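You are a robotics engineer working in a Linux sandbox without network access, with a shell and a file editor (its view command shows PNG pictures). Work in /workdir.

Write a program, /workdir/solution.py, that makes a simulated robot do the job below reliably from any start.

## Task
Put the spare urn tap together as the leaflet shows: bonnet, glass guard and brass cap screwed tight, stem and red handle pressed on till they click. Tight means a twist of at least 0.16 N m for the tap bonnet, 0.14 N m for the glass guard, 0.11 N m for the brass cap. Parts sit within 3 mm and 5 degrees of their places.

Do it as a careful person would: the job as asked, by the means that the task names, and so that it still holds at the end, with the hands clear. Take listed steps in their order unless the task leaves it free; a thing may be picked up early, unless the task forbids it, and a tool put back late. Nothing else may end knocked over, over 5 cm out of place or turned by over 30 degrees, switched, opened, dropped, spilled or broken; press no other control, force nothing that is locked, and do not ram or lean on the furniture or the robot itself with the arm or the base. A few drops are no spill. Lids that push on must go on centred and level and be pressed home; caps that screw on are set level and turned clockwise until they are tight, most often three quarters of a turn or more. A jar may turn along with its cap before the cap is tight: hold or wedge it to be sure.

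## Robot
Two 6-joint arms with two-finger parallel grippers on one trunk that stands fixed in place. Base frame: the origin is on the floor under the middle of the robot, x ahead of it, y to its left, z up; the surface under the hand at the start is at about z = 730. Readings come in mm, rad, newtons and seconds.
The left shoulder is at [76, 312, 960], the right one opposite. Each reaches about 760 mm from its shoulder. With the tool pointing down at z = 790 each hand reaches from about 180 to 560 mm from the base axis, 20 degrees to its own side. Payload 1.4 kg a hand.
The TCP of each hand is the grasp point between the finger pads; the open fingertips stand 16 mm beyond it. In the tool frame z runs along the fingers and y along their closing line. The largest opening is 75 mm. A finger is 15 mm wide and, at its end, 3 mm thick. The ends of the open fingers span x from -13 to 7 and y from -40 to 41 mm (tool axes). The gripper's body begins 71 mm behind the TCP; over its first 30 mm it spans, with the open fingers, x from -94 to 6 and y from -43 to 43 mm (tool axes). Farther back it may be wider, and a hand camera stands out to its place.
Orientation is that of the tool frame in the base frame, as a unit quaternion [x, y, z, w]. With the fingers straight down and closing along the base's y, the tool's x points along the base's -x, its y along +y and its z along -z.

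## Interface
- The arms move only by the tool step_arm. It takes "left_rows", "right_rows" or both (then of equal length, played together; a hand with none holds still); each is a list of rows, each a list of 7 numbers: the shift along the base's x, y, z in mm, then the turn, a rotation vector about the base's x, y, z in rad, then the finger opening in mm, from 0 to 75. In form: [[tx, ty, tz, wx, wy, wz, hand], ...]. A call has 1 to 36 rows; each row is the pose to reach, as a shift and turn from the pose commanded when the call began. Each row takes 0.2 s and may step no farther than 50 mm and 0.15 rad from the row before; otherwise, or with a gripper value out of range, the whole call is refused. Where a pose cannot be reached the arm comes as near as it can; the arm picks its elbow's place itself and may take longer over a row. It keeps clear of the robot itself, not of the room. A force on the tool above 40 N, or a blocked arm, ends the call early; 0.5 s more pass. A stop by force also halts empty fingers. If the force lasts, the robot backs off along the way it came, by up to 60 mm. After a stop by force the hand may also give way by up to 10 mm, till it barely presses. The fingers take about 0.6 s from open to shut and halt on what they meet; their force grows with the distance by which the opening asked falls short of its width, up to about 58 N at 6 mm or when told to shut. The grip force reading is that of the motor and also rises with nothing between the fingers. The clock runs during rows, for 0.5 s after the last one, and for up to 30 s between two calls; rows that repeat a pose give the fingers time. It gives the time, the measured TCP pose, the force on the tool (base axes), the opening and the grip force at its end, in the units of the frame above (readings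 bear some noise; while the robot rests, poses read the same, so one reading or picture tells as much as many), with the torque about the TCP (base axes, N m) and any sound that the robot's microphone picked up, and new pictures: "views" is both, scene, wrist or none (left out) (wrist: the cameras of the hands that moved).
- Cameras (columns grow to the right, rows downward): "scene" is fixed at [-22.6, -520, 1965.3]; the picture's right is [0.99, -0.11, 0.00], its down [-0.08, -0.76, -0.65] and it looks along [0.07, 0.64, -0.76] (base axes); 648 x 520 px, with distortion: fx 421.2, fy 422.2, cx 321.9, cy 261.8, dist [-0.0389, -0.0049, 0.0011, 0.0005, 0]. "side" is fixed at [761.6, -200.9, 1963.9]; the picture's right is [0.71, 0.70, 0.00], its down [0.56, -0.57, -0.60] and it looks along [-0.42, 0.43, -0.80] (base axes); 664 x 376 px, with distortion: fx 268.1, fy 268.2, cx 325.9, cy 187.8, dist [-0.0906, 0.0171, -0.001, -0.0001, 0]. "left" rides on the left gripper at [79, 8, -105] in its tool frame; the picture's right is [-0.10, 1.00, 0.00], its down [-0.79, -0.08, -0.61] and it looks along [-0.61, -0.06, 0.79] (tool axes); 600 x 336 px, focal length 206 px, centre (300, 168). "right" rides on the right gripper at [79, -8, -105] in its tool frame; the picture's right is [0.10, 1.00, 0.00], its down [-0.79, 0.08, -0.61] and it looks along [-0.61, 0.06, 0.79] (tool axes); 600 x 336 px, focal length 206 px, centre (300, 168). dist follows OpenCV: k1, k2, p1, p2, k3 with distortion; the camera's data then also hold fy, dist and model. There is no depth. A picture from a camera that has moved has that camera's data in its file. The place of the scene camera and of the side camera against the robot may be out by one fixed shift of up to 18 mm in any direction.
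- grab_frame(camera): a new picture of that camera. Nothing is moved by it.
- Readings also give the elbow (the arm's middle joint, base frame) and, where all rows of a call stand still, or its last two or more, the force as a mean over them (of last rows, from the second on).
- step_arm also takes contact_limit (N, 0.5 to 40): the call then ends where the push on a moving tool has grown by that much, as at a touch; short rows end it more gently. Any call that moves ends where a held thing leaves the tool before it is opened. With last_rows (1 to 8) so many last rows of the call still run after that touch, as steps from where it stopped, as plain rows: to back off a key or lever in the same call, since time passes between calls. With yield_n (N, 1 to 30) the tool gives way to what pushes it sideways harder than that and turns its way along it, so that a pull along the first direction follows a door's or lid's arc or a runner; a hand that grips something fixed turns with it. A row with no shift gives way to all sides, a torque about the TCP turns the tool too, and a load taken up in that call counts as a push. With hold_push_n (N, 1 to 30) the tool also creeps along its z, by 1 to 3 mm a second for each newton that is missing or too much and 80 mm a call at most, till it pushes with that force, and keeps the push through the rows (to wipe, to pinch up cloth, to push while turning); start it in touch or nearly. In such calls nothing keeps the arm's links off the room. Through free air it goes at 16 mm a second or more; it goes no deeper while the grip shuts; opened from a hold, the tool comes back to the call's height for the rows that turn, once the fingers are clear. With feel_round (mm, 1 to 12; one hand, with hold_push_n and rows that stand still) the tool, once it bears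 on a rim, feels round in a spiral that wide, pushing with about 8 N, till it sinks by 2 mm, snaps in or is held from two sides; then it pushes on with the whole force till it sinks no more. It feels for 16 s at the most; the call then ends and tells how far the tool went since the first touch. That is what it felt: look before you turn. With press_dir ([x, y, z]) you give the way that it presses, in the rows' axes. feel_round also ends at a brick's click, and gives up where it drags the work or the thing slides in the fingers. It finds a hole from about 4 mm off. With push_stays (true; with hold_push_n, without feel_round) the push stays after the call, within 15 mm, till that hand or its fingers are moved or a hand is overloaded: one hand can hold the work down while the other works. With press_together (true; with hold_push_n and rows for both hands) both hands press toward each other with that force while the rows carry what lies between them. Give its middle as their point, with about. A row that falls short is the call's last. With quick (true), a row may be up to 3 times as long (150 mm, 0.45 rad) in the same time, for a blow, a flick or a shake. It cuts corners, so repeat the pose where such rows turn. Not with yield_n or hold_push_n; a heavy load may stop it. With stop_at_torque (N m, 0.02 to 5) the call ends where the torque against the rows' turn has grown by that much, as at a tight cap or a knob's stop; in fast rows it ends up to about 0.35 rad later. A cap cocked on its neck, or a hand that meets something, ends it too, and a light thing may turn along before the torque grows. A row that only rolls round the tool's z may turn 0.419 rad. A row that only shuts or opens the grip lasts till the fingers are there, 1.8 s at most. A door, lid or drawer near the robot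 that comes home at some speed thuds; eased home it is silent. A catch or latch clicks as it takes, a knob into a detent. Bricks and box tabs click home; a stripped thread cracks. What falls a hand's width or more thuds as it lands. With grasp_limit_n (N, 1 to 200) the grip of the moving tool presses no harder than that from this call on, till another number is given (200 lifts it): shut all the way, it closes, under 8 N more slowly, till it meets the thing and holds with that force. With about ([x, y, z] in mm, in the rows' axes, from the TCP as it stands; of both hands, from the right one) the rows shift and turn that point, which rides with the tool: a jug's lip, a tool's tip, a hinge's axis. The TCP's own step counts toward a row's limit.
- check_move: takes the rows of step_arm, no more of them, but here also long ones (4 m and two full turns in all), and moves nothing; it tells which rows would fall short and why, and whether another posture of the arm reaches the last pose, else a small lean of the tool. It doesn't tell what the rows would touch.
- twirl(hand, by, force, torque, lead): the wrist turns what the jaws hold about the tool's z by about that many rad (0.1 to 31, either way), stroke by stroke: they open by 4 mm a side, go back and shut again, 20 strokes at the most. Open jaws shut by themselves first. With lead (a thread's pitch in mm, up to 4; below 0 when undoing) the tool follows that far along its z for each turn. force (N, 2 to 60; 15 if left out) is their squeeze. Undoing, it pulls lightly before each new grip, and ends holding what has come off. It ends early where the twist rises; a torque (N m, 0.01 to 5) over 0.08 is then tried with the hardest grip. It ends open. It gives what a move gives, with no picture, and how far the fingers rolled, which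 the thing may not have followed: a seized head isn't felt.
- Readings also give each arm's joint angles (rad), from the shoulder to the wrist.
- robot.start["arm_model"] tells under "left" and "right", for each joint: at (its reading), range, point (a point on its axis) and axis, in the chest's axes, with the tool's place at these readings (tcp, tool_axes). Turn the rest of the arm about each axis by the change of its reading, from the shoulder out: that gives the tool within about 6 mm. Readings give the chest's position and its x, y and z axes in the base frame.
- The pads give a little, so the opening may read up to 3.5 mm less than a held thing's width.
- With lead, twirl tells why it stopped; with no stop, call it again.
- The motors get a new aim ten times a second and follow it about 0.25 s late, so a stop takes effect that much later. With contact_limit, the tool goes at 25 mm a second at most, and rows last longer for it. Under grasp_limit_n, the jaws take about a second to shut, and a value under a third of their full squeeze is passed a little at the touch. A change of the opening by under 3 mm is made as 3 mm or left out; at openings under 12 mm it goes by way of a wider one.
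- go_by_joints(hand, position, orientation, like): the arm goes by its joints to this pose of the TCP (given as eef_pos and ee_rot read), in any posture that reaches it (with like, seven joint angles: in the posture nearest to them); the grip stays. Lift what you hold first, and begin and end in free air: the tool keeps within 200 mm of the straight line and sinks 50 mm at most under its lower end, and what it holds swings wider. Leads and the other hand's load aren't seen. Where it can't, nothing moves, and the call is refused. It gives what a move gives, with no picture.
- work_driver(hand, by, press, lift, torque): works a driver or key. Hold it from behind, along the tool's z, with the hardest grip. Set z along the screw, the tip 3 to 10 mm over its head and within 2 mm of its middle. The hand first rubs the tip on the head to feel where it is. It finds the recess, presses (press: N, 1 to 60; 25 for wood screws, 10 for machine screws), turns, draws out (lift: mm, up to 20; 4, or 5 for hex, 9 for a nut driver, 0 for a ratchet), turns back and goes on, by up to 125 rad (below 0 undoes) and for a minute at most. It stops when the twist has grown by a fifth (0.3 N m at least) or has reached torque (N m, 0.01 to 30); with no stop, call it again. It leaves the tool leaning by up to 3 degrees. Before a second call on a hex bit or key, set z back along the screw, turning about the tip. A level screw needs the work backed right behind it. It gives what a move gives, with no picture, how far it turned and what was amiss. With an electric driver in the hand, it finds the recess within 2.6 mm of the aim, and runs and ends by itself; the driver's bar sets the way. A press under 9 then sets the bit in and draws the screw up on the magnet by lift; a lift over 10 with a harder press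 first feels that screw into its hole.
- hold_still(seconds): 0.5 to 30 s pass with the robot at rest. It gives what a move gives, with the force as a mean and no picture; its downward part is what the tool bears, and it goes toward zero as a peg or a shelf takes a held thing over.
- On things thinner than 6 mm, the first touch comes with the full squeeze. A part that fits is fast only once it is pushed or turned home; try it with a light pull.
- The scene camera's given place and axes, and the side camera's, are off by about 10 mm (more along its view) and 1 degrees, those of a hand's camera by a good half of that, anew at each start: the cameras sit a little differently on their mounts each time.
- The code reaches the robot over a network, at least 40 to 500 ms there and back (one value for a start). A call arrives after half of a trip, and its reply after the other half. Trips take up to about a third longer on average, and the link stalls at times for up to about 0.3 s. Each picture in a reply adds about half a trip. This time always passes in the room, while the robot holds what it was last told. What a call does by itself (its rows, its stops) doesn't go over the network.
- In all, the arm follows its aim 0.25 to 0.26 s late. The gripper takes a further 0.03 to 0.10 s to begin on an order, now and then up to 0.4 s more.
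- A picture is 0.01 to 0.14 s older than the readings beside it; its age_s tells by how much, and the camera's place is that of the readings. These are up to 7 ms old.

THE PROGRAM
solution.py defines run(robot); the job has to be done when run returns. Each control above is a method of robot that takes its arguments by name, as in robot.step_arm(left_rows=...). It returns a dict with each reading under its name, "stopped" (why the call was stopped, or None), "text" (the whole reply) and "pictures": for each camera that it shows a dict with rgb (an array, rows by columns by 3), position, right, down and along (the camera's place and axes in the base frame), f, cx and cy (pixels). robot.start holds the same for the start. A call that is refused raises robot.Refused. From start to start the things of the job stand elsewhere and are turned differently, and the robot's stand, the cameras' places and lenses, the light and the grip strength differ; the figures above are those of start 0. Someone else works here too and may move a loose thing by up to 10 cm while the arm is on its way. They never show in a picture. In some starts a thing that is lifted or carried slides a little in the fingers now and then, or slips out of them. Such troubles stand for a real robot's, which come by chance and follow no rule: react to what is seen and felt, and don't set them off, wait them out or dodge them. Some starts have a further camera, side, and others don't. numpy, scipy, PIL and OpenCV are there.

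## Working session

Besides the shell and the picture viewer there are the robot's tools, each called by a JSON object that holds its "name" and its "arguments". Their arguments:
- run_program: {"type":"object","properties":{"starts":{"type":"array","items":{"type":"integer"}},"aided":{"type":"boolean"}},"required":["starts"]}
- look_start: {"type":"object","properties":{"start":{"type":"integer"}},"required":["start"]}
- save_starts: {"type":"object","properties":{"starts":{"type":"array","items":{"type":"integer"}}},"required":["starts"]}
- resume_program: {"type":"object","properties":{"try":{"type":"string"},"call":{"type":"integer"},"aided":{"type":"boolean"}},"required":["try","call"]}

Start 0 reads:
time_s: 0.0
left_eef_pos: [252.8, 472.1, 1018.0]
left_ee_rot: [-0.003, 1.0, 0.003, 0.001]
left_force: [0.4, 1.1, 0.0]
left_torque: [0.02, -0.01, -0.02]
left_opening: 74.9
left_grasp_force: 0.1
left_joint angles: [-0.627, 0.084, 0.0, 1.587, 1.466, 1.576, -0.62]
left_elbow: [94.1, 325.0, 1222.9]
right_eef_pos: [267.7, -449.9, 1017.9]
right_ee_rot: [0.002, 1.0, -0.004, 0.0]
right_force: [0.5, -0.3, 0.2]
right_torque: [0.0, 0.0, 0.0]
right_opening: 74.9
right_grasp_force: 0.0
right_joint angles: [-0.532, 0.084, 0.0, 1.587, 1.466, 1.578, -0.529]
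right_elbow: [95.9, -321.0, 1223.1]
chest position: [0.0, -0.1, 959.9]
chest axes: [[1.0, 0.0, 0.0], [0.0, 1.0, 0.0], [0.0, 0.0, 1.0]]
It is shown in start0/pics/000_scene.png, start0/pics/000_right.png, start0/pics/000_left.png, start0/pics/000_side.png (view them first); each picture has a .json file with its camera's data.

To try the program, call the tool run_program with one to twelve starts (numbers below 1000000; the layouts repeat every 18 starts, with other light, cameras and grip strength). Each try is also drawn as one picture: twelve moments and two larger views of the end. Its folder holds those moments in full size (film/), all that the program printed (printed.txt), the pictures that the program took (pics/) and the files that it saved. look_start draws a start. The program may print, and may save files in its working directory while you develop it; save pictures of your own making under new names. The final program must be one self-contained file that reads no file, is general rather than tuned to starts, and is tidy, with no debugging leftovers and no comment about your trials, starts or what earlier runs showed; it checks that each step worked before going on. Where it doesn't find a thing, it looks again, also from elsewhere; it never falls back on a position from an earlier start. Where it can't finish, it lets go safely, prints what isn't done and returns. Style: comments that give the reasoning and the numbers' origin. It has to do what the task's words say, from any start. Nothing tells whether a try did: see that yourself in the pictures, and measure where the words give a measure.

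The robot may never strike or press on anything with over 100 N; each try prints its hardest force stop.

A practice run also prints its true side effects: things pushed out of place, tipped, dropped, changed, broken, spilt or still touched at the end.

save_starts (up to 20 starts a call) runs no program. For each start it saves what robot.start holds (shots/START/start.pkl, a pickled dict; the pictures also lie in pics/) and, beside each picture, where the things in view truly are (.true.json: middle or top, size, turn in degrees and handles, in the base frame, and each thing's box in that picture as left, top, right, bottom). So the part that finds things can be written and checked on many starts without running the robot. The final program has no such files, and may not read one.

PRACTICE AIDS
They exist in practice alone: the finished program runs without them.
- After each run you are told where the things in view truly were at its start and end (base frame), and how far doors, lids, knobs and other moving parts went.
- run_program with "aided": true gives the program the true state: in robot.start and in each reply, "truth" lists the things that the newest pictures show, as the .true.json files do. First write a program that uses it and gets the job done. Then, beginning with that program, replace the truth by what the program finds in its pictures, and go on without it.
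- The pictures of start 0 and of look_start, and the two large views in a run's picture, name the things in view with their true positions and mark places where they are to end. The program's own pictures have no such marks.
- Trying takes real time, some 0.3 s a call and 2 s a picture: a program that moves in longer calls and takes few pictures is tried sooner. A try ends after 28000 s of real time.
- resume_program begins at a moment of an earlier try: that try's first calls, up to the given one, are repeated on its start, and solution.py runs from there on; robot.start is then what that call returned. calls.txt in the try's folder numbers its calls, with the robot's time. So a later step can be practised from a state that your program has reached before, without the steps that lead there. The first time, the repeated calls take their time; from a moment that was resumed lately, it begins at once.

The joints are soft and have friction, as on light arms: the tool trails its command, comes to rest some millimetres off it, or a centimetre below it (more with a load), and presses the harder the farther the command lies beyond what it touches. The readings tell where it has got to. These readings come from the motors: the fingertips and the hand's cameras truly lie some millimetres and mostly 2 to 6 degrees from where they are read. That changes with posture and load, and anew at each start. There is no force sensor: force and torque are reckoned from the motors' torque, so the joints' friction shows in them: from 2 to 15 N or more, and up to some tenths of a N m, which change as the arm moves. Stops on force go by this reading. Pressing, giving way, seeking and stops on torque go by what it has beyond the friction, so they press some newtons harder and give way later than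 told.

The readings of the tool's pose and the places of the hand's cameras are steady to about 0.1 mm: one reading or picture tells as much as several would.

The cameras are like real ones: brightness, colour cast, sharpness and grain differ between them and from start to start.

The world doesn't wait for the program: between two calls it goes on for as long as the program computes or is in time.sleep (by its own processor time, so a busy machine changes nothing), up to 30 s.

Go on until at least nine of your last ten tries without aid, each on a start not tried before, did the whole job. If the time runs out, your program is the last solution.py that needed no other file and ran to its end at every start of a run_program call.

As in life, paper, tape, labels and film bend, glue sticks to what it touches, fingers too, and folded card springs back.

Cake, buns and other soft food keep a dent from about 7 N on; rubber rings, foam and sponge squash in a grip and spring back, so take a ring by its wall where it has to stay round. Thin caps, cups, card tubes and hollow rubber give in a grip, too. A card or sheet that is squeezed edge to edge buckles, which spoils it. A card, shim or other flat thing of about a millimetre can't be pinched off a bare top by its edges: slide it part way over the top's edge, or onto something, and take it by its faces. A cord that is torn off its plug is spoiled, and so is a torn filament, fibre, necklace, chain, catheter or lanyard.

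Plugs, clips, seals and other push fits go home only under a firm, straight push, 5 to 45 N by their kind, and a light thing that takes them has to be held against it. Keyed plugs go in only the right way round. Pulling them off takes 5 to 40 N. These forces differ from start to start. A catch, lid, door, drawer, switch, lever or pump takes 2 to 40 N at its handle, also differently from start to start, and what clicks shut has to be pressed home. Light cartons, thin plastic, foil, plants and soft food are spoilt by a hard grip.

```bash
cd /workdir; ls -laR . | head -50; cat start0/pics/*.json; nproc; python3 -c "import numpy, scipy, cv2, PIL; print(numpy.__version__, scipy.__version__, cv2.__version__)"; python3 --version
```

```text
.:
total 16
drwxr-xr-x  4 agent agent 4096 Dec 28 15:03 .
drwxr-xr-x 22 root  root  4096 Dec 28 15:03 ..
drwxr-xr-x  2 agent agent 4096 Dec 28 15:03 pics
drwxr-xr-x  3 agent agent 4096 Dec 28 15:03 start0

./pics:
total 8
drwxr-xr-x 2 agent agent 4096 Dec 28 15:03 .
drwxr-xr-x 4 agent agent 4096 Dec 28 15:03 ..

./start0:
total 12
drwxr-xr-x 3 agent agent 4096 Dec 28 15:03 .
drwxr-xr-x 4 agent agent 4096 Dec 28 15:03 ..
drwxr-xr-x 2 agent agent 4096 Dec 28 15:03 pics

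./start0/pics:
total 1488
drwxr-xr-x 2 agent agent   4096 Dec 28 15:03 .
drwxr-xr-x 3 agent agent   4096 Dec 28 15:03 ..
-rw-r--r-- 1 agent agent    197 Jan  1  1970 000_left.json
-rw-r--r-- 1 agent agent 288433 Jan  1  1970 000_left.png
-rw-r--r-- 1 agent agent    197 Jan  1  1970 000_right.json
-rw-r--r-- 1 agent agent 250108 Jan  1  1970 000_right.png
-rw-r--r-- 1 agent agent    275 Jan  1  1970 000_scene.json
-rw-r--r-- 1 agent agent 537384 Jan  1  1970 000_scene.png
-rw-r--r-- 1 agent agent    274 Jan  1  1970 000_side.json
-rw-r--r-- 1 agent agent 411004 Jan  1  1970 000_side.png
{"position": [173.3, 479.8, 1122.9], "right": [0.0908, 0.9958, 0.0092], "down": [0.7872, -0.0774, 0.6119], "along": [0.6101, -0.0483, -0.7909], "f": 205.7, "cx": 300.0, "cy": 168.0, "age_s": 0.035}{"position": [189.4, -457.4, 1122.8], "right": [-0.0933, 0.9956, -0.0073], "down": [0.7877, 0.0782, 0.6109], "along": [0.6089, 0.0513, -0.7916], "f": 205.7, "cx": 300.0, "cy": 168.0, "age_s": 0.03}{"position": [-22.6, -520.0, 1965.3], "right": [0.9938, -0.1116, 0.0], "down": [-0.0849, -0.7563, -0.6487], "along": [0.0724, 0.6447, -0.761], "f": 421.2, "cx": 321.9, "cy": 261.8, "fy": 422.2, "dist": [-0.0389, -0.0049, 0.0011, 0.0005, 0], "model": "radial", "age_s": 0.107}{"position": [761.6, -200.9, 1963.9], "right": [0.7143, 0.6999, 0.0], "down": [0.5621, -0.5736, -0.5958], "along": [-0.417, 0.4256, -0.8031], "f": 268.1, "cx": 325.9, "cy": 187.8, "fy": 268.2, "dist": [-0.0906, 0.0171, -0.001, -0.0001, 0], "model": "radial", "age_s": 0.065}2
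2.3.5 1.16.1 4.12.0
Python 3.13.15
```

View /workdir/start0/pics/000_scene.png

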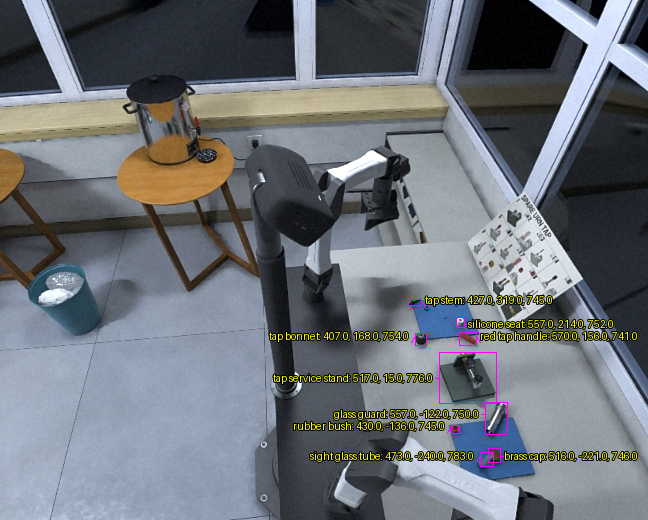

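View /workdir/start0/pics/000_right.png

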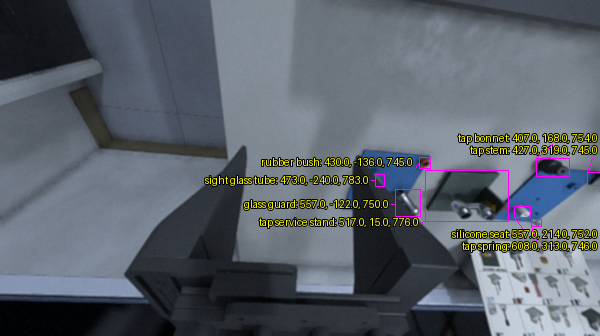

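View /workdir/start0/pics/000_left.png

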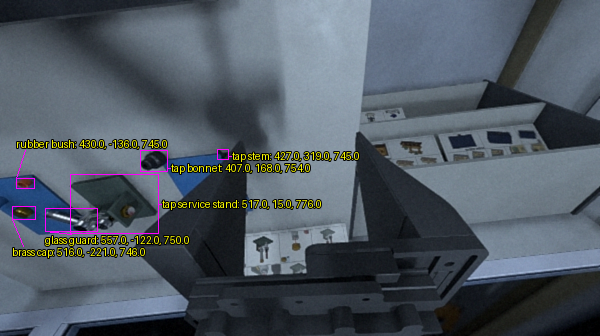

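View /workdir/start0/pics/000_side.png

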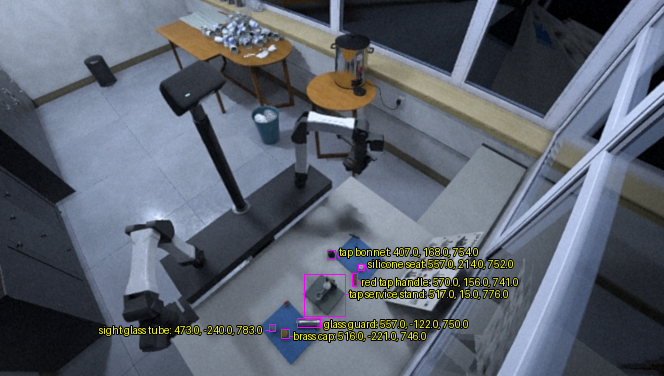

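{"name": "save_starts", "arguments": {"starts": [0,1,2,3,4,5,6,7,8,9,10,11,12,13,14,15,16,17]}}

```text
shots/0: start.pkl, pics/000_scene.true.json, pics/000_right.true.json, pics/000_left.true.json, pics/000_side.true.json
shots/1: start.pkl, pics/000_scene.true.json, pics/000_right.true.json, pics/000_left.true.json, pics/000_side.true.json
shots/2: start.pkl, pics/000_scene.true.json, pics/000_right.true.json, pics/000_left.true.json, pics/000_side.true.json
shots/3: start.pkl, pics/000_scene.true.json, pics/000_right.true.json, pics/000_left.true.json, pics/000_side.true.json
shots/4: start.pkl, pics/000_scene.true.json, pics/000_right.true.json, pics/000_left.true.json, pics/000_side.true.json
shots/5: start.pkl, pics/000_scene.true.json, pics/000_right.true.json, pics/000_left.true.json, pics/000_side.true.json
shots/6: start.pkl, pics/000_scene.true.json, pics/000_right.true.json, pics/000_left.true.json, pics/000_side.true.json
shots/7: start.pkl, pics/000_scene.true.json, pics/000_right.true.json, pics/000_left.true.json, pics/000_side.true.json
shots/8: start.pkl, pics/000_scene.true.json, pics/000_right.true.json, pics/000_left.true.json, pics/000_side.true.json
shots/9: start.pkl, pics/000_scene.true.json, pics/000_right.true.json, pics/000_left.true.json, pics/000_side.true.json
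shots/10: start.pkl, pics/000_scene.true.json, pics/000_right.true.json, pics/000_left.true.json, pics/000_side.true.json
shots/11: start.pkl, pics/000_scene.true.json, pics/000_right.true.json, pics/000_left.true.json, pics/000_side.true.json
shots/12: start.pkl, pics/000_scene.true.json, pics/000_right.true.json, pics/000_left.true.json, pics/000_side.true.json
shots/13: start.pkl, pics/000_scene.true.json, pics/000_right.true.json, pics/000_left.true.json, pics/000_side.true.json
shots/14: start.pkl, pics/000_scene.true.json, pics/000_right.true.json, pics/000_left.true.json, pics/000_side.true.json
shots/15: start.pkl, pics/000_scene.true.json, pics/000_right.true.json, pics/000_left.true.json, pics/000_side.true.json
shots/16: start.pkl, pics/000_scene.true.json, pics/000_right.true.json, pics/000_left.true.json, pics/000_side.true.json
shots/17: start.pkl, pics/000_scene.true.json, pics/000_right.true.json, pics/000_left.true.json, pics/000_side.true.json
```

```bash
cd /workdir; ls shots/0 shots/0/pics; cat shots/0/pics/000_scene.true.json; echo; cat shots/0/pics/000_right.true.json; python3 -c "
import pickle
d=pickle.load(open('shots/0/start.pkl','rb'))
for k,v in d.items():
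    if k=='pictures':
        for c,p in v.items(): print(c,{a:(b if a!='rgb' else b.shape) for a,b in p.items()})
    else: print(k,repr(v))
"
```

```text
shots/0:
pics
start.pkl

shots/0/pics:
000_left.json
000_left.png
000_left.true.json
000_right.json
000_right.png
000_right.true.json
000_scene.json
000_scene.png
000_scene.true.json
000_side.json
000_side.png
000_side.true.json
{"time_s": 0.0, "things": [{"name": "tap service stand", "centre": [517.0, 15.0, 776.0], "size": [140.0, 128.0, 92.0], "yaw": 4.0, "tilt": 0, "foot_top_z": [730.0, 822.0], "box": [439, 352, 496, 403]}, {"name": "silicone seat", "centre": [557.0, 214.0, 752.0], "size": [21.0, 21.0, 28.0], "yaw": 139.0, "tilt": 0, "foot_top_z": [738.0, 766.0], "box": [456, 317, 464, 327]}, {"name": "tap spring", "centre": [608.0, 313.0, 746.0], "size": [14.0, 14.0, 16.0], "yaw": 50.0, "tilt": 0, "foot_top_z": [738.0, 754.0]}, {"name": "rubber bush", "centre": [430.0, -136.0, 745.0], "size": [20.0, 20.0, 14.0], "yaw": 41.0, "tilt": 0, "foot_top_z": [738.0, 752.0], "box": [451, 425, 459, 433]}, {"name": "sight glass tube", "centre": [473.0, -240.0, 783.0], "size": [13.0, 13.0, 90.0], "yaw": -90.0, "tilt": 0, "foot_top_z": [738.0, 828.0], "box": [480, 452, 493, 466]}, {"name": "tap stem", "centre": [427.0, 319.0, 745.0], "size": [16.0, 16.0, 57.0], "yaw": 25.0, "tilt": 97, "foot_top_z": [734.0, 756.0], "box": [408, 299, 421, 305]}, {"name": "tap bonnet", "centre": [407.0, 168.0, 754.0], "size": [36.0, 36.0, 40.0], "yaw": 125.0, "tilt": 15, "foot_top_z": [730.0, 778.0], "box": [415, 333, 426, 345]}, {"name": "red tap handle", "centre": [570.0, 156.0, 741.0], "size": [18.0, 16.0, 56.0], "yaw": -134.0, "tilt": 84, "foot_top_z": [729.0, 753.0], "box": [459, 332, 476, 345]}, {"name": "glass guard", "centre": [557.0, -122.0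, 750.0], "size": [31.0, 31.0, 97.0], "yaw": -45.0, "tilt": 90, "foot_top_z": [735.0, 766.0], "box": [485, 402, 507, 434]}, {"name": "brass cap", "centre": [516.0, -221.0, 746.0], "size": [32.0, 32.0, 16.0], "yaw": 33.0, "tilt": 0, "foot_top_z": [738.0, 754.0], "box": [488, 448, 500, 462]}]}
{"time_s": 0.0, "things": [{"name": "tap service stand", "centre": [517.0, 15.0, 776.0], "size": [140.0, 128.0, 92.0], "yaw": 4.0, "tilt": 0, "foot_top_z": [730.0, 822.0], "box": [425, 170, 508, 221]}, {"name": "silicone seat", "centre": [557.0, 214.0, 752.0], "size": [21.0, 21.0, 28.0], "yaw": 139.0, "tilt": 0, "foot_top_z": [738.0, 766.0], "box": [514, 206, 530, 217]}, {"name": "tap spring", "centre": [608.0, 313.0, 746.0], "size": [14.0, 14.0, 16.0], "yaw": 50.0, "tilt": 0, "foot_top_z": [738.0, 754.0], "box": [531, 219, 541, 226]}, {"name": "rubber bush", "centre": [430.0, -136.0, 745.0], "size": [20.0, 20.0, 14.0], "yaw": 41.0, "tilt": 0, "foot_top_z": [738.0, 752.0], "box": [419, 157, 430, 168]}, {"name": "sight glass tube", "centre": [473.0, -240.0, 783.0], "size": [13.0, 13.0, 90.0], "yaw": -90.0, "tilt": 0, "foot_top_z": [738.0, 828.0], "box": [375, 174, 384, 186]}, {"name": "tap stem", "centre": [427.0, 319.0, 745.0], "size": [16.0, 16.0, 57.0], "yaw": 25.0, "tilt": 97, "foot_top_z": [734.0, 756.0], "box": [587, 172, 600, 185]}, {"name": "tap bonnet", "centre": [407.0, 168.0, 754.0], "size": [36.0, 36.0, 40.0], "yaw": 125.0, "tilt": 15, "foot_top_z": [730.0, 778.0], "box": [536, 158, 569, 176]}, {"name": "red tap handle", "centre": [570.0, 156.0, 741.0], "size": [18.0, 16.0, 56.0], "yaw": -134.0, "tilt": 84, "foot_top_z": [729.0, 753.0]}, {"name": "glass guard", "centre": [557.0, -122.0, 750.0], "size": [31.0, 31.0, 97.0], "yaw": -45.0, "tilt": 90, "foot_top_z": [735.0, 766.0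], "box": [395, 189, 420, 216]}, {"name": "brass cap", "centre": [516.0, -221.0, 746.0], "size": [32.0, 32.0, 16.0], "yaw": 33.0, "tilt": 0, "foot_top_z": [738.0, 754.0]}]}stopped None
text 'time_s: 0.0\nleft_eef_pos: [252.8, 472.1, 1018.0]\nleft_ee_rot: [-0.003, 1.0, 0.003, 0.001]\nleft_force: [0.4, 1.1, 0.0]\nleft_torque: [0.02, -0.01, -0.02]\nleft_opening: 74.9\nleft_grasp_force: 0.1\nleft_joint angles: [-0.627, 0.084, 0.0, 1.587, 1.466, 1.576, -0.62]\nleft_elbow: [94.1, 325.0, 1222.9]\nright_eef_pos: [267.7, -449.9, 1017.9]\nright_ee_rot: [0.002, 1.0, -0.004, 0.0]\nright_force: [0.5, -0.3, 0.2]\nright_torque: [0.0, 0.0, 0.0]\nright_opening: 74.9\nright_grasp_force: 0.0\nright_joint angles: [-0.532, 0.084, 0.0, 1.587, 1.466, 1.578, -0.529]\nright_elbow: [95.9, -321.0, 1223.1]\nchest position: [0.0, -0.1, 959.9]\nchest axes: [[1.0, 0.0, 0.0], [0.0, 1.0, 0.0], [0.0, 0.0, 1.0]]'
time_s 0.0
left_eef_pos [252.8, 472.1, 1018.0]
left_ee_rot [-0.003, 1.0, 0.003, 0.001]
left_force [0.4, 1.1, 0.0]
left_torque [0.02, -0.01, -0.02]
left_opening 74.9
left_grasp_force 0.1
left_joint angles [-0.627, 0.084, 0.0, 1.587, 1.466, 1.576, -0.62]
left_elbow [94.1, 325.0, 1222.9]
right_eef_pos [267.7, -449.9, 1017.9]
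right_ee_rot [0.002, 1.0, -0.004, 0.0]
right_force [0.5, -0.3, 0.2]
right_torque [0.0, 0.0, 0.0]
right_opening 74.9
right_grasp_force 0.0
right_joint angles [-0.532, 0.084, 0.0, 1.587, 1.466, 1.578, -0.529]
right_elbow [95.9, -321.0, 1223.1]
chest position [0.0, -0.1, 959.9]
chest axes [[1.0, 0.0, 0.0], [0.0, 1.0, 0.0], [0.0, 0.0, 1.0]]
scene {'position': array([ -22.6, -520. , 1965.3]), 'right': array([ 0.9938, -0.1116,  0.    ]), 'down': array([-0.0849, -0.7563, -0.6487]), 'along': array([ 0.0724,  0.6447, -0.761 ]), 'f': 421.2, 'cx': 321.9, 'cy': 261.8, 'fy': 422.2, 'dist': array([-0.0389, -0.0049,  0.0011,  0.0005,  0.    ]), 'model': 'radial', 'age_s': 0.107, 'rgb': (520, 648, 3)}
right {'position': array([ 189.4, -457.4, 1122.8]), 'right': array([-0.0933,  0.9956, -0.0073]), 'down': array([0.7877, 0.0782, 0.6109]), 'along': array([ 0.6089,  0.0513, -0.7916]), 'f': 205.7, 'cx': 300.0, 'cy': 168.0, 'age_s': 0.03, 'rgb': (336, 600, 3)}
left {'position': array([ 173.3,  479.8, 1122.9]), 'right': array([0.0908, 0.9958, 0.0092]), 'down': array([ 0.7872, -0.0774,  0.6119]), 'along': array([ 0.6101, -0.0483, -0.7909]), 'f': 205.7, 'cx': 300.0, 'cy': 168.0, 'age_s': 0.035, 'rgb': (336, 600, 3)}
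side {'position': array([ 761.6, -200.9, 1963.9]), 'right': array([0.7143, 0.6999, 0.    ]), 'down': array([ 0.5621, -0.5736, -0.5958]), 'along': array([-0.417 ,  0.4256, -0.8031]), 'f': 268.1, 'cx': 325.9, 'cy': 187.8, 'fy': 268.2, 'dist': array([-0.0906,  0.0171, -0.001 , -0.0001,  0.    ]), 'model': 'radial', 'age_s': 0.065, 'rgb': (376, 664, 3)}
arm_model {'left': {'at': [-0.62692, 0.0836, 0.0, 1.58738, 1.46555, 1.57638, -0.61959], 'range': [[-2.58309, 3.01942], [-1.53589, 2.05949], [0.0, 0.0], [0.03491, 3.05433], [-1.53589, 1.53589], [0.03491, 3.10669], [-2.05949, 2.05949]], 'point': [[60.0, 300.0, -40.9], [76.2, 311.7, 0.0], [76.2, 311.7, 0.0], [94.0, 324.6, 263.1], [296.3, 471.1, 298.3], [328.6, 494.6, 224.5], [296.7, 471.7, 189.0]], 'axis': [[0.0, 0.0, -1.0], [-0.5866, 0.8099, 0.0], [0.0, 0.0, 0.0], [-0.5866, 0.8099, 0.0], [-0.5866, 0.8099, 0.0], [0.8099, 0.5866, 0.0052], [-0.001, -0.0076, 1.0]], 'slides': [False, False, False, False, False, False, False], 'tcp': [252.8, 472.3, 58.0], 'tool_axes': [[-1.0, -0.0072, -0.001], [-0.0072, 0.9999, 0.0075], [0.001, 0.0076, -1.0]]}, 'right': {'at': [-0.53285, 0.08412, 0.0, 1.5872, 1.4659, 1.57865, -0.52918], 'range': [[-2.58309, 3.01942], [-1.53589, 2.05949], [0.0, 0.0], [0.03491, 3.05433], [-1.53589, 1.53589], [0.03491, 3.10669], [-2.05949, 2.05949]], 'point': [[60.0, -300.0, -40.9], [77.2, -310.1, 0.0], [77.2, -310.1, 0.0], [96.4, -321.4, 263.1], [311.5, -448.3, 298.1], [345.8, -468.6, 224.3], [311.8, -448.8, 188.9]], 'axis': [[0.0, 0.0, 1.0], [0.508, 0.8614, 0.0], [0.0, 0.0, 0.0], [0.508, 0.8614, 0.0], [0.508, 0.8614, 0.0], [-0.8614, 0.508, -0.0043], [-0.0003, -0.0089, -1.0]], 'slides': [False, False, False, False, False, False, False], 'tcp': [267.7, -449.8, 57.9], 'tool_axes': [[-1.0, 0.0036, 0.0002], [0.0036, 1.0, -0.0089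], [-0.0003, -0.0089, -1.0]]}}
```

```bash
cd /workdir; cat > tools.py <<'E'
import json,glob,pickle,numpy as np
def truth(s):
    T={}
    for f in glob.glob(f'shots/{s}/pics/*.true.json'):
        for t in json.load(open(f))['things']:
            T.setdefault(t['name'],t)
    return T
E
python3 -c "
from tools import *
for s in range(18):
    T=truth(s); d=pickle.load(open(f'shots/{s}/start.pkl','rb'))
    print(s,list(d['pictures']),d['left_eef_pos'],d['right_eef_pos'],d['chest position'], d['pictures']['scene']['position'],d['pictures']['scene']['f'],d['pictures']['scene']['rgb'].shape,d['pictures']['left']['f'],d['pictures']['left']['rgb'].shape)
    for n,t in sorted(T.items()): print('   ',n,t['centre'],t['size'],t['yaw'],t['tilt'],t['foot_top_z'],[k for k in t if k not in ('name','centre','size','yaw','tilt','foot_top_z','box')])
"
python3 -c "
import cv2
im=cv2.imread('shots/0/pics/000_scene.png')
c=im[180:500,390:600]
cv2.imwrite('/tmp/a.png',cv2.resize(c,None,fx=4,fy=4,interpolation=cv2.INTER_CUBIC))
"
```

```text
0 ['scene', 'right', 'left', 'side'] [252.8, 472.1, 1018.0] [267.7, -449.9, 1017.9] [0.0, -0.1, 959.9] [ -22.6 -520.  1965.3] 421.2 (520, 648, 3) 205.7 (336, 600, 3)
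    brass cap [516.0, -221.0, 746.0] [32.0, 32.0, 16.0] 33.0 0 [738.0, 754.0] []
    glass guard [557.0, -122.0, 750.0] [31.0, 31.0, 97.0] -45.0 90 [735.0, 766.0] []
    red tap handle [570.0, 156.0, 741.0] [18.0, 16.0, 56.0] -134.0 84 [729.0, 753.0] []
    rubber bush [430.0, -136.0, 745.0] [20.0, 20.0, 14.0] 41.0 0 [738.0, 752.0] []
    sight glass tube [473.0, -240.0, 783.0] [13.0, 13.0, 90.0] -90.0 0 [738.0, 828.0] []
    silicone seat [557.0, 214.0, 752.0] [21.0, 21.0, 28.0] 139.0 0 [738.0, 766.0] []
    tap bonnet [407.0, 168.0, 754.0] [36.0, 36.0, 40.0] 125.0 15 [730.0, 778.0] []
    tap service stand [517.0, 15.0, 776.0] [140.0, 128.0, 92.0] 4.0 0 [730.0, 822.0] []
    tap spring [608.0, 313.0, 746.0] [14.0, 14.0, 16.0] 50.0 0 [738.0, 754.0] []
    tap stem [427.0, 319.0, 745.0] [16.0, 16.0, 57.0] 25.0 97 [734.0, 756.0] []
1 ['scene', 'right', 'left', 'side'] [250.9, 471.6, 991.6] [270.2, -452.6, 964.2] [0.1, -0.1, 959.8] [ 166.6 -508.4 1939.1] 392.5 (520, 648, 3) 205.7 (336, 600, 3)
    brass cap [422.0, -157.0, 746.0] [32.0, 32.0, 16.0] 53.0 0 [738.0, 754.0] []
    first tap parts board [525.0, 254.0, 740.0] [160.0, 200.0, 20.0] -92.0 0 [730.0, 750.0] []
    glass guard [508.0, -108.0, 749.0] [31.0, 31.0, 97.0] 34.0 98 [723.0, 774.0] []
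    red tap handle [548.0, 324.0, 745.0] [18.0, 16.0, 56.0] 126.0 96 [732.0, 757.0] []
    rubber bush [527.0, -218.0, 745.0] [20.0, 20.0, 14.0] -21.0 0 [738.0, 752.0] []
    second tap parts board [518.0, -200.0, 744.0] [160.0, 200.0, 28.0] -90.0 0 [730.0, 758.0] []
    sight glass tube [473.0, -240.0, 783.0] [13.0, 13.0, 90.0] -90.0 0 [738.0, 828.0] []
    silicone seat [588.0, 267.0, 752.0] [21.0, 21.0, 28.0] 163.0 0 [738.0, 766.0] []
    tap bonnet [524.0, 176.0, 758.0] [36.0, 36.0, 40.0] -34.0 0 [738.0, 778.0] []
    tap service stand [549.0, 43.0, 776.0] [140.0, 128.0, 92.0] 113.0 0 [730.0, 822.0] []
    tap spring [477.0, 262.0, 746.0] [14.0, 14.0, 16.0] 90.0 0 [738.0, 754.0] []
    tap stem [517.0, 362.0, 737.0] [16.0, 16.0, 57.0] -117.0 97 [724.0, 750.0] []
2 ['scene', 'right', 'left', 'side'] [276.7, 438.4, 997.4] [243.7, -486.7, 964.9] [0.0, 0.1, 960.2] [-631.8 -640.2 1642.7] 354.6 (520, 648, 3) 205.7 (336, 600, 3)
    brass cap [620.0, -181.0, 744.0] [32.0, 32.0, 16.0] 165.0 24 [728.0, 760.0] []
    first tap parts board [518.0, 200.0, 740.0] [160.0, 200.0, 20.0] -90.0 0 [730.0, 750.0] []
    glass guard [512.0, -340.0, 748.0] [31.0, 31.0, 97.0] -77.0 98 [723.0, 774.0] []
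    red tap handle [411.0, 126.0, 743.0] [18.0, 16.0, 56.0] -122.0 107 [727.0, 758.0] []
    rubber bush [586.0, -255.0, 745.0] [20.0, 20.0, 14.0] 91.0 0 [738.0, 752.0] []
    second tap parts board [518.0, -250.0, 744.0] [160.0, 200.0, 28.0] -90.0 0 [730.0, 758.0] []
    sight glass tube [473.0, -290.0, 783.0] [13.0, 13.0, 90.0] -90.0 0 [738.0, 828.0] []
    silicone seat [648.0, 185.0, 740.0] [21.0, 21.0, 28.0] -92.0 90 [728.0, 753.0] []
    tap bonnet [545.0, 146.0, 758.0] [36.0, 36.0, 40.0] 8.0 0 [738.0, 778.0] []
    tap service stand [511.0, -40.0, 776.0] [140.0, 128.0, 92.0] -180.0 0 [730.0, 822.0] []
    tap spring [439.0, 235.0, 746.0] [14.0, 14.0, 16.0] -30.0 0 [738.0, 754.0] []
    tap stem [623.0, 232.0, 741.0] [16.0, 16.0, 57.0] -56.0 76 [725.0, 756.0] []
3 ['scene', 'right', 'left', 'side'] [369.6, 231.9, 965.4] [283.2, -426.8, 963.6] [0.0, -0.0, 960.1] [ 805.1  -14.6 2055.3] 355.3 (520, 648, 3) 205.7 (336, 600, 3)
    brass cap [616.0, -196.0, 746.0] [32.0, 32.0, 16.0] -145.0 0 [738.0, 754.0] []
    first tap parts board [568.0, 300.0, 740.0] [160.0, 200.0, 20.0] -90.0 0 [730.0, 750.0] []
    glass guard [666.0, -88.0, 750.0] [31.0, 31.0, 97.0] 154.0 90 [735.0, 766.0] []
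    red tap handle [481.0, 352.0, 745.0] [18.0, 16.0, 56.0] 123.0 95 [735.0, 755.0] []
    rubber bush [523.0, -130.0, 745.0] [20.0, 20.0, 14.0] -70.0 0 [738.0, 752.0] []
    sight glass tube [523.0, -190.0, 783.0] [13.0, 13.0, 90.0] -90.0 0 [738.0, 828.0] []
    silicone seat [559.0, 245.0, 752.0] [21.0, 21.0, 28.0] -73.0 0 [738.0, 766.0] []
    tap bonnet [661.0, 279.0, 758.0] [36.0, 36.0, 40.0] 31.0 0 [738.0, 778.0] []
    tap service stand [511.0, 105.0, 776.0] [140.0, 128.0, 92.0] 24.0 0 [730.0, 822.0] []
    tap stem [532.0, 347.0, 745.0] [16.0, 16.0, 57.0] -157.0 96 [732.0, 757.0] []
4 ['scene', 'right', 'left', 'side'] [281.0, 426.7, 961.4] [233.3, -490.9, 1020.6] [-0.0, -0.1, 960.0] [ 158.4 -681.8 1866.7] 414.9 (520, 648, 3) 205.7 (336, 600, 3)
    brass cap [448.0, -235.0, 746.0] [32.0, 32.0, 16.0] -60.0 0 [738.0, 754.0] []
    first tap parts board [527.0, 150.0, 740.0] [160.0, 200.0, 20.0] -90.0 0 [730.0, 750.0] []
    glass guard [608.0, -354.0, 750.0] [31.0, 31.0, 97.0] -165.0 90 [731.0, 769.0] []
    red tap handle [522.0, 105.0, 745.0] [18.0, 16.0, 56.0] 34.0 95 [735.0, 755.0] []
    rubber bush [578.0, -299.0, 745.0] [20.0, 20.0, 14.0] 34.0 0 [738.0, 752.0] []
    second tap parts board [514.0, -301.0, 744.0] [160.0, 200.0, 28.0] -90.0 0 [730.0, 758.0] []
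    sight glass tube [469.0, -341.0, 783.0] [13.0, 13.0, 90.0] -90.0 0 [738.0, 828.0] []
    silicone seat [404.0, 227.0, 741.0] [21.0, 21.0, 28.0] 95.0 90 [726.0, 755.0] []
    tap bonnet [449.0, 168.0, 758.0] [36.0, 36.0, 40.0] 69.0 0 [738.0, 778.0] []
    tap service stand [564.0, -69.0, 776.0] [140.0, 128.0, 92.0] 175.0 0 [730.0, 822.0] []
    tap spring [579.0, 161.0, 746.0] [14.0, 14.0, 16.0] 98.0 0 [738.0, 754.0] []
    tap stem [472.0, 291.0, 737.0] [16.0, 16.0, 57.0] -41.0 97 [726.0, 749.0] []
5 ['scene', 'right', 'left', 'side'] [356.1, 331.6, 965.5] [297.8, -400.6, 962.3] [0.0, 0.0, 960.1] [ 796.2 -526.  1405.9] 468.4 (520, 648, 3) 205.7 (336, 600, 3)
    brass cap [454.0, -52.0, 746.0] [32.0, 32.0, 16.0] -99.0 0 [738.0, 754.0] []
    first tap parts board [521.0, 337.0, 740.0] [160.0, 200.0, 20.0] -91.0 0 [730.0, 750.0] []
    glass guard [438.0, -127.0, 750.0] [31.0, 31.0, 97.0] -32.0 90 [735.0, 766.0] []
    red tap handle [571.0, 348.0, 745.0] [18.0, 16.0, 56.0] -91.0 95 [735.0, 755.0] []
    rubber bush [542.0, -144.0, 745.0] [20.0, 20.0, 14.0] 34.0 0 [738.0, 752.0] []
    second tap parts board [522.0, -96.0, 744.0] [160.0, 200.0, 28.0] -89.0 0 [730.0, 758.0] []
    sight glass tube [478.0, -137.0, 783.0] [13.0, 13.0, 90.0] -89.0 0 [738.0, 828.0] []
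    silicone seat [510.0, 397.0, 752.0] [21.0, 21.0, 28.0] -143.0 0 [738.0, 766.0] []
    tap bonnet [411.0, 389.0, 755.0] [36.0, 36.0, 40.0] -126.0 22 [727.0, 783.0] []
    tap service stand [514.0, 127.0, 776.0] [140.0, 128.0, 92.0] 130.0 0 [730.0, 822.0] []
    tap spring [470.0, 439.0, 738.0] [14.0, 14.0, 16.0] 168.0 0 [730.0, 746.0] []
    tap stem [491.0, 269.0, 745.0] [16.0, 16.0, 57.0] 25.0 96 [732.0, 757.0] []
6 ['scene', 'right', 'left', 'side'] [265.6, 458.6, 964.2] [257.8, -467.7, 987.3] [-0.0, -0.0, 959.8] [  173.1 -1215.6  1391. ] 641.0 (520, 648, 3) 205.7 (336, 600, 3)
    brass cap [476.0, -313.0, 746.0] [32.0, 32.0, 16.0] -73.0 0 [738.0, 754.0] []
    glass guard [554.0, -205.0, 752.0] [31.0, 31.0, 97.0] -54.0 92 [735.0, 769.0] []
    red tap handle [576.0, 168.0, 745.0] [18.0, 16.0, 56.0] -29.0 95 [735.0, 755.0] []
    rubber bush [553.0, -258.0, 745.0] [20.0, 20.0, 14.0] -14.0 0 [738.0, 752.0] []
    sight glass tube [523.0, -290.0, 783.0] [13.0, 13.0, 90.0] -90.0 0 [738.0, 828.0] []
    silicone seat [532.0, 202.0, 752.0] [21.0, 21.0, 28.0] -59.0 0 [738.0, 766.0] []
    tap bonnet [632.0, 209.0, 758.0] [36.0, 36.0, 40.0] 90.0 0 [738.0, 778.0] []
    tap service stand [532.0, -25.0, 776.0] [140.0, 128.0, 92.0] -97.0 0 [730.0, 822.0] []
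    tap spring [537.0, 254.0, 746.0] [14.0, 14.0, 16.0] -88.0 0 [738.0, 754.0] []
    tap stem [604.0, 274.0, 745.0] [16.0, 16.0, 57.0] 21.0 96 [732.0, 757.0] []
7 ['scene', 'right', 'left', 'side'] [252.5, 476.3, 965.4] [269.8, -449.8, 1022.2] [0.1, 0.0, 960.0] [  75.5 -332.4 2121.8] 381.6 (520, 648, 3) 205.7 (336, 600, 3)
    brass cap [593.0, -184.0, 746.0] [32.0, 32.0, 16.0] -77.0 0 [738.0, 754.0] []
    first tap parts board [518.0, 250.0, 740.0] [160.0, 200.0, 20.0] -90.0 0 [730.0, 750.0] []
    glass guard [535.0, -145.0, 750.0] [31.0, 31.0, 97.0] -153.0 90 [735.0, 766.0] []
    red tap handle [487.0, 336.0, 743.0] [18.0, 16.0, 56.0] -169.0 107 [727.0, 758.0] []
    rubber bush [463.0, -194.0, 745.0] [20.0, 20.0, 14.0] 134.0 0 [738.0, 752.0] []
    second tap parts board [518.0, -200.0, 744.0] [160.0, 200.0, 28.0] -90.0 0 [730.0, 758.0] []
    sight glass tube [473.0, -240.0, 783.0] [13.0, 13.0, 90.0] -90.0 0 [738.0, 828.0] []
    silicone seat [561.0, 148.0, 741.0] [21.0, 21.0, 28.0] 177.0 90 [728.0, 753.0] []
    tap bonnet [403.0, 190.0, 754.0] [36.0, 36.0, 40.0] -145.0 17 [728.0, 781.0] []
    tap service stand [553.0, 37.0, 776.0] [140.0, 128.0, 92.0] 54.0 0 [730.0, 822.0] []
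    tap spring [509.0, 292.0, 746.0] [14.0, 14.0, 16.0] -76.0 0 [738.0, 754.0] []
    tap stem [555.0, 293.0, 745.0] [16.0, 16.0, 57.0] 150.0 96 [732.0, 757.0] []
8 ['scene', 'right', 'left', 'side'] [250.3, 475.8, 988.8] [271.0, -449.5, 963.7] [-0.0, 0.1, 960.0] [ 170.3 -888.8 2083.5] 473.0 (520, 648, 3) 205.7 (336, 600, 3)
    brass cap [561.0, -191.0, 746.0] [32.0, 32.0, 16.0] -78.0 0 [738.0, 754.0] []
    first tap parts board [518.0, 250.0, 740.0] [160.0, 200.0, 20.0] -90.0 0 [730.0, 750.0] []
    glass guard [607.0, -267.0, 751.0] [31.0, 31.0, 97.0] -42.0 93 [733.0, 770.0] []
    red tap handle [481.0, 256.0, 745.0] [18.0, 16.0, 56.0] 38.0 95 [735.0, 755.0] []
    rubber bush [473.0, -137.0, 745.0] [20.0, 20.0, 14.0] 77.0 0 [738.0, 752.0] []
    second tap parts board [518.0, -200.0, 744.0] [160.0, 200.0, 28.0] -90.0 0 [730.0, 758.0] []
    sight glass tube [473.0, -240.0, 783.0] [13.0, 13.0, 90.0] -90.0 0 [738.0, 828.0] []
    silicone seat [491.0, 360.0, 741.0] [21.0, 21.0, 28.0] -179.0 90 [726.0, 755.0] []
    tap bonnet [577.0, 327.0, 758.0] [36.0, 36.0, 40.0] 84.0 0 [738.0, 778.0] []
    tap service stand [516.0, 39.0, 776.0] [140.0, 128.0, 92.0] -2.0 0 [730.0, 822.0] []
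    tap spring [427.0, 298.0, 746.0] [14.0, 14.0, 16.0] 77.0 0 [738.0, 754.0] []
    tap stem [411.0, 328.0, 737.0] [16.0, 16.0, 57.0] -45.0 96 [724.0, 749.0] []
9 ['scene', 'right', 'left', 'side'] [234.8, 495.3, 963.9] [282.5, -429.5, 964.8] [0.1, -0.0, 959.9] [-151.5 -677.6 2248.7] 455.4 (520, 648, 3) 205.7 (336, 600, 3)
    brass cap [549.0, -60.0, 743.0] [32.0, 32.0, 16.0] 112.0 20 [728.0, 758.0] []
    first tap parts board [571.0, 319.0, 740.0] [160.0, 200.0, 20.0] -80.0 0 [730.0, 750.0] []
    glass guard [481.0, -134.0, 750.0] [31.0, 31.0, 97.0] 76.0 90 [731.0, 769.0] []
    red tap handle [520.0, 263.0, 745.0] [18.0, 16.0, 56.0] -45.0 95 [735.0, 755.0] []
    rubber bush [546.0, -107.0, 745.0] [20.0, 20.0, 14.0] 22.0 0 [738.0, 752.0] []
    sight glass tube [523.0, -190.0, 783.0] [13.0, 13.0, 90.0] -90.0 0 [738.0, 828.0] []
    silicone seat [482.0, 300.0, 752.0] [21.0, 21.0, 28.0] -112.0 0 [738.0, 766.0] []
    tap bonnet [565.0, 313.0, 758.0] [36.0, 36.0, 40.0] -57.0 0 [738.0, 778.0] []
    tap service stand [609.0, 86.0, 776.0] [140.0, 128.0, 92.0] 167.0 0 [730.0, 822.0] []
    tap spring [564.0, 359.0, 746.0] [14.0, 14.0, 16.0] 28.0 0 [738.0, 754.0] []
    tap stem [626.0, 389.0, 745.0] [16.0, 16.0, 57.0] 149.0 96 [732.0, 757.0] []
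10 ['scene', 'right', 'left', 'side'] [338.3, 204.6, 965.4] [270.0, -451.2, 964.1] [-0.2, -0.0, 960.1] [ 467.9 -622.1 1695. ] 380.0 (520, 648, 3) 205.7 (336, 600, 3)
    brass cap [487.0, -271.0, 746.0] [32.0, 32.0, 16.0] 154.0 0 [738.0, 754.0] []
    first tap parts board [568.0, 250.0, 740.0] [160.0, 200.0, 20.0] -90.0 0 [730.0, 750.0] []
    glass guard [533.0, -172.0, 752.0] [31.0, 31.0, 97.0] -27.0 92 [735.0, 769.0] []
    red tap handle [549.0, 187.0, 745.0] [18.0, 16.0, 56.0] 30.0 96 [734.0, 756.0] []
    rubber bush [543.0, -289.0, 741.0] [20.0, 20.0, 14.0] 6.0 34 [729.0, 753.0] []
    sight glass tube [529.0, -240.0, 783.0] [13.0, 13.0, 90.0] -90.0 0 [738.0, 828.0] []
    silicone seat [500.0, 183.0, 752.0] [21.0, 21.0, 28.0] -45.0 0 [738.0, 766.0] []
    tap bonnet [635.0, 246.0, 758.0] [36.0, 36.0, 40.0] -180.0 0 [738.0, 778.0] []
    tap service stand [537.0, 27.0, 776.0] [140.0, 128.0, 92.0] 32.0 0 [730.0, 822.0] []
    tap spring [574.0, 300.0, 746.0] [14.0, 14.0, 16.0] 26.0 0 [738.0, 754.0] []
    tap stem [672.0, 289.0, 743.0] [16.0, 16.0, 57.0] -15.0 110 [724.0, 761.0] []
11 ['scene', 'right', 'left', 'side'] [274.4, 446.5, 964.3] [247.5, -478.6, 984.4] [-0.0, -0.2, 960.0] [ 174.3 -987.4 1931.5] 567.5 (520, 648, 3) 205.7 (336, 600, 3)
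    brass cap [544.0, -232.0, 746.0] [32.0, 32.0, 16.0] -121.0 0 [738.0, 754.0] []
    first tap parts board [512.0, 201.0, 740.0] [160.0, 200.0, 20.0] -87.0 0 [730.0, 750.0] []
    glass guard [610.0, -272.0, 752.0] [31.0, 31.0, 97.0] 79.0 93 [734.0, 770.0] []
    red tap handle [585.0, 222.0, 745.0] [18.0, 16.0, 56.0] 128.0 95 [735.0, 755.0] []
    rubber bush [543.0, -316.0, 745.0] [20.0, 20.0, 14.0] -84.0 0 [738.0, 752.0] []
    second tap parts board [517.0, -253.0, 744.0] [160.0, 200.0, 28.0] -85.0 0 [730.0, 758.0] []
    sight glass tube [476.0, -297.0, 783.0] [13.0, 13.0, 90.0] -85.0 0 [738.0, 828.0] []
    silicone seat [591.0, 271.0, 752.0] [21.0, 21.0, 28.0] -75.0 0 [738.0, 766.0] []
    tap bonnet [515.0, 127.0, 758.0] [36.0, 36.0, 40.0] -104.0 0 [738.0, 778.0] []
    tap service stand [566.0, -42.0, 776.0] [140.0, 128.0, 92.0] -32.0 0 [730.0, 822.0] []
    tap spring [493.0, 259.0, 746.0] [14.0, 14.0, 16.0] -91.0 0 [738.0, 754.0] []
    tap stem [544.0, 237.0, 745.0] [16.0, 16.0, 57.0] -67.0 96 [732.0, 757.0] []
12 ['scene', 'right', 'left', 'side'] [240.8, 487.8, 964.7] [278.8, -436.0, 991.2] [-0.0, -0.2, 960.0] [ 638.7 -718.5 1317.4] 511.3 (520, 648, 3) 205.7 (336, 600, 3)
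    brass cap [604.0, -171.0, 746.0] [32.0, 32.0, 16.0] 167.0 0 [738.0, 754.0] []
    first tap parts board [568.0, 300.0, 740.0] [160.0, 200.0, 20.0] -90.0 0 [730.0, 750.0] []
    glass guard [661.0, -140.0, 750.0] [31.0, 31.0, 97.0] 120.0 90 [735.0, 766.0] []
    red tap handle [499.0, 214.0, 743.0] [18.0, 16.0, 56.0] 37.0 107 [727.0, 759.0] []
    rubber bush [588.0, -219.0, 745.0] [20.0, 20.0, 14.0] 80.0 0 [738.0, 752.0] []
    sight glass tube [523.0, -190.0, 783.0] [13.0, 13.0, 90.0] -90.0 0 [738.0, 828.0] []
    silicone seat [662.0, 372.0, 752.0] [21.0, 21.0, 28.0] -83.0 0 [738.0, 766.0] []
    tap bonnet [549.0, 321.0, 758.0] [36.0, 36.0, 40.0] 64.0 0 [738.0, 778.0] []
    tap service stand [512.0, 83.0, 776.0] [140.0, 128.0, 92.0] -109.0 0 [730.0, 822.0] []
    tap spring [508.0, 248.0, 746.0] [14.0, 14.0, 16.0] 2.0 0 [738.0, 754.0] []
    tap stem [576.0, 196.0, 737.0] [16.0, 16.0, 57.0] 130.0 97 [723.0, 752.0] []
13 ['scene', 'right', 'left', 'side'] [253.0, 467.5, 1016.6] [323.7, -87.7, 965.7] [0.1, 0.0, 959.9] [ 343.  -924.6 1285.6] 522.6 (520, 648, 3) 205.7 (336, 600, 3)
    brass cap [579.0, -160.0, 746.0] [32.0, 32.0, 16.0] 83.0 0 [738.0, 754.0] []
    first tap parts board [518.0, 250.0, 740.0] [160.0, 200.0, 20.0] -90.0 0 [730.0, 750.0] []
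    glass guard [599.0, -396.0, 744.0] [31.0, 31.0, 97.0] -78.0 92 [726.0, 762.0] []
    red tap handle [550.0, 246.0, 745.0] [18.0, 16.0, 56.0] -49.0 95 [735.0, 755.0] []
    rubber bush [518.0, -292.0, 740.0] [20.0, 20.0, 14.0] -180.0 90 [728.0, 751.0] []
    second tap parts board [518.0, -200.0, 744.0] [160.0, 200.0, 28.0] -90.0 0 [730.0, 758.0] []
    sight glass tube [473.0, -240.0, 783.0] [13.0, 13.0, 90.0] -90.0 0 [738.0, 828.0] []
    silicone seat [512.0, 179.0, 752.0] [21.0, 21.0, 28.0] 92.0 0 [738.0, 766.0] []
    tap bonnet [629.0, 242.0, 755.0] [36.0, 36.0, 40.0] -139.0 21 [727.0, 783.0] []
    tap service stand [479.0, 35.0, 776.0] [140.0, 128.0, 92.0] -157.0 0 [730.0, 822.0] []
    tap spring [476.0, 340.0, 738.0] [14.0, 14.0, 16.0] 171.0 0 [730.0, 746.0] []
    tap stem [486.0, 281.0, 745.0] [16.0, 16.0, 57.0] -98.0 96 [732.0, 757.0] []
14 ['scene', 'right', 'left', 'side'] [257.2, 467.6, 963.9] [263.9, -455.4, 998.3] [0.0, -0.1, 960.0] [  458.7 -1192.9  1189.2] 669.7 (520, 648, 3) 205.7 (336, 600, 3)
    brass cap [410.0, -135.0, 744.0] [32.0, 32.0, 16.0] 101.0 23 [729.0, 758.0] []
    first tap parts board [518.0, 250.0, 740.0] [160.0, 200.0, 20.0] -90.0 0 [730.0, 750.0] []
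    glass guard [520.0, -269.0, 750.0] [31.0, 31.0, 97.0] -162.0 90 [731.0, 769.0] []
    red tap handle [525.0, 207.0, 745.0] [18.0, 16.0, 56.0] -87.0 95 [735.0, 755.0] []
    rubber bush [526.0, -210.0, 745.0] [20.0, 20.0, 14.0] 88.0 0 [738.0, 752.0] []
    sight glass tube [473.0, -240.0, 783.0] [13.0, 13.0, 90.0] -90.0 0 [738.0, 828.0] []
    silicone seat [464.0, 353.0, 740.0] [21.0, 21.0, 28.0] -3.0 90 [728.0, 753.0] []
    tap bonnet [631.0, 309.0, 755.0] [36.0, 36.0, 40.0] -102.0 19 [729.0, 781.0] []
    tap service stand [535.0, -2.0, 776.0] [140.0, 128.0, 92.0] -146.0 0 [730.0, 822.0] []
    tap spring [488.0, 290.0, 746.0] [14.0, 14.0, 16.0] -155.0 0 [738.0, 754.0] []
    tap stem [528.0, 312.0, 745.0] [16.0, 16.0, 57.0] 64.0 98 [733.0, 757.0] []
15 ['scene', 'right', 'left', 'side'] [282.4, 434.3, 964.1] [236.2, -491.0, 965.6] [0.1, 0.2, 960.0] [ 795.6 -714.1 1171.6] 447.8 (520, 648, 3) 205.7 (336, 600, 3)
    brass cap [514.0, -226.0, 746.0] [32.0, 32.0, 16.0] -90.0 0 [738.0, 754.0] []
    first tap parts board [518.0, 150.0, 740.0] [160.0, 200.0, 20.0] -90.0 0 [730.0, 750.0] []
    glass guard [515.0, -367.0, 752.0] [31.0, 31.0, 97.0] 10.0 92 [735.0, 769.0] []
    red tap handle [527.0, 226.0, 744.0] [18.0, 16.0, 56.0] 122.0 98 [730.0, 758.0] []
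    rubber bush [576.0, -278.0, 745.0] [20.0, 20.0, 14.0] 107.0 0 [738.0, 752.0] []
    second tap parts board [518.0, -300.0, 744.0] [160.0, 200.0, 28.0] -90.0 0 [730.0, 758.0] []
    sight glass tube [473.0, -340.0, 783.0] [13.0, 13.0, 90.0] -90.0 0 [738.0, 828.0] []
    silicone seat [398.0, 196.0, 741.0] [21.0, 21.0, 28.0] 90.0 90 [726.0, 756.0] []
    tap bonnet [624.0, 234.0, 754.0] [36.0, 36.0, 40.0] -31.0 16 [729.0, 779.0] []
    tap service stand [541.0, -78.0, 776.0] [140.0, 128.0, 92.0] -125.0 0 [730.0, 822.0] []
    tap spring [481.0, 190.0, 746.0] [14.0, 14.0, 16.0] -62.0 0 [738.0, 754.0] []
    tap stem [483.0, 267.0, 737.0] [16.0, 16.0, 57.0] -128.0 97 [723.0, 751.0] []
16 ['scene', 'right', 'left', 'side'] [253.4, 469.8, 964.9] [268.2, -454.2, 964.4] [0.1, 0.1, 960.0] [-694.3 -787.8 2039.8] 476.3 (520, 648, 3) 205.7 (336, 600, 3)
    brass cap [422.0, -280.0, 743.0] [32.0, 32.0, 16.0] 34.0 21 [728.0, 758.0] []
    first tap parts board [518.0, 250.0, 740.0] [160.0, 200.0, 20.0] -90.0 0 [730.0, 750.0] []
    glass guard [607.0, -195.0, 751.0] [31.0, 31.0, 97.0] -94.0 94 [729.0, 773.0] []
    red tap handle [530.0, 299.0, 745.0] [18.0, 16.0, 56.0] 127.0 95 [735.0, 755.0] []
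    rubber bush [487.0, -175.0, 745.0] [20.0, 20.0, 14.0] 92.0 0 [738.0, 752.0] []
    second tap parts board [518.0, -200.0, 744.0] [160.0, 200.0, 28.0] -90.0 0 [730.0, 758.0] []
    sight glass tube [473.0, -240.0, 783.0] [13.0, 13.0, 90.0] -90.0 0 [738.0, 828.0] []
    silicone seat [520.0, 179.0, 752.0] [21.0, 21.0, 28.0] 172.0 0 [738.0, 766.0] []
    tap bonnet [603.0, 213.0, 758.0] [36.0, 36.0, 40.0] 12.0 0 [738.0, 778.0] []
    tap service stand [514.0, 47.0, 776.0] [140.0, 128.0, 92.0] -119.0 0 [730.0, 822.0] []
    tap spring [548.0, 263.0, 746.0] [14.0, 14.0, 16.0] -58.0 0 [738.0, 754.0] []
    tap stem [436.0, 208.0, 745.0] [16.0, 16.0, 57.0] -81.0 96 [732.0, 757.0] []
17 ['scene', 'right', 'left', 'side'] [273.7, 448.7, 964.8] [342.2, -196.6, 965.8] [-0.0, 0.1, 960.1] [ 803.1 -727.  1401.1] 417.3 (520, 648, 3) 205.7 (336, 600, 3)
    brass cap [534.0, -176.0, 746.0] [32.0, 32.0, 16.0] 79.0 0 [738.0, 754.0] []
    first tap parts board [568.0, 200.0, 740.0] [160.0, 200.0, 20.0] -90.0 0 [730.0, 750.0] []
    glass guard [617.0, -413.0, 744.0] [31.0, 31.0, 97.0] 112.0 92 [723.0, 766.0] []
    red tap handle [584.0, 285.0, 743.0] [18.0, 16.0, 56.0] 118.0 104 [727.0, 759.0] []
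    rubber bush [503.0, -241.0, 745.0] [20.0, 20.0, 14.0] 28.0 0 [738.0, 752.0] []
    second tap parts board [568.0, -250.0, 744.0] [160.0, 200.0, 28.0] -90.0 0 [730.0, 758.0] []
    sight glass tube [523.0, -290.0, 783.0] [13.0, 13.0, 90.0] -90.0 0 [738.0, 828.0] []
    silicone seat [566.0, 146.0, 752.0] [21.0, 21.0, 28.0] -139.0 0 [738.0, 766.0] []
    tap bonnet [476.0, 188.0, 758.0] [36.0, 36.0, 40.0] -44.0 0 [738.0, 778.0] []
    tap service stand [540.0, -18.0, 776.0] [140.0, 128.0, 92.0] -179.0 0 [730.0, 822.0] []
    tap spring [543.0, 238.0, 746.0] [14.0, 14.0, 16.0] -96.0 0 [738.0, 754.0] []
    tap stem [641.0, 175.0, 745.0] [16.0, 16.0, 57.0] -64.0 96 [732.0, 757.0] []
```

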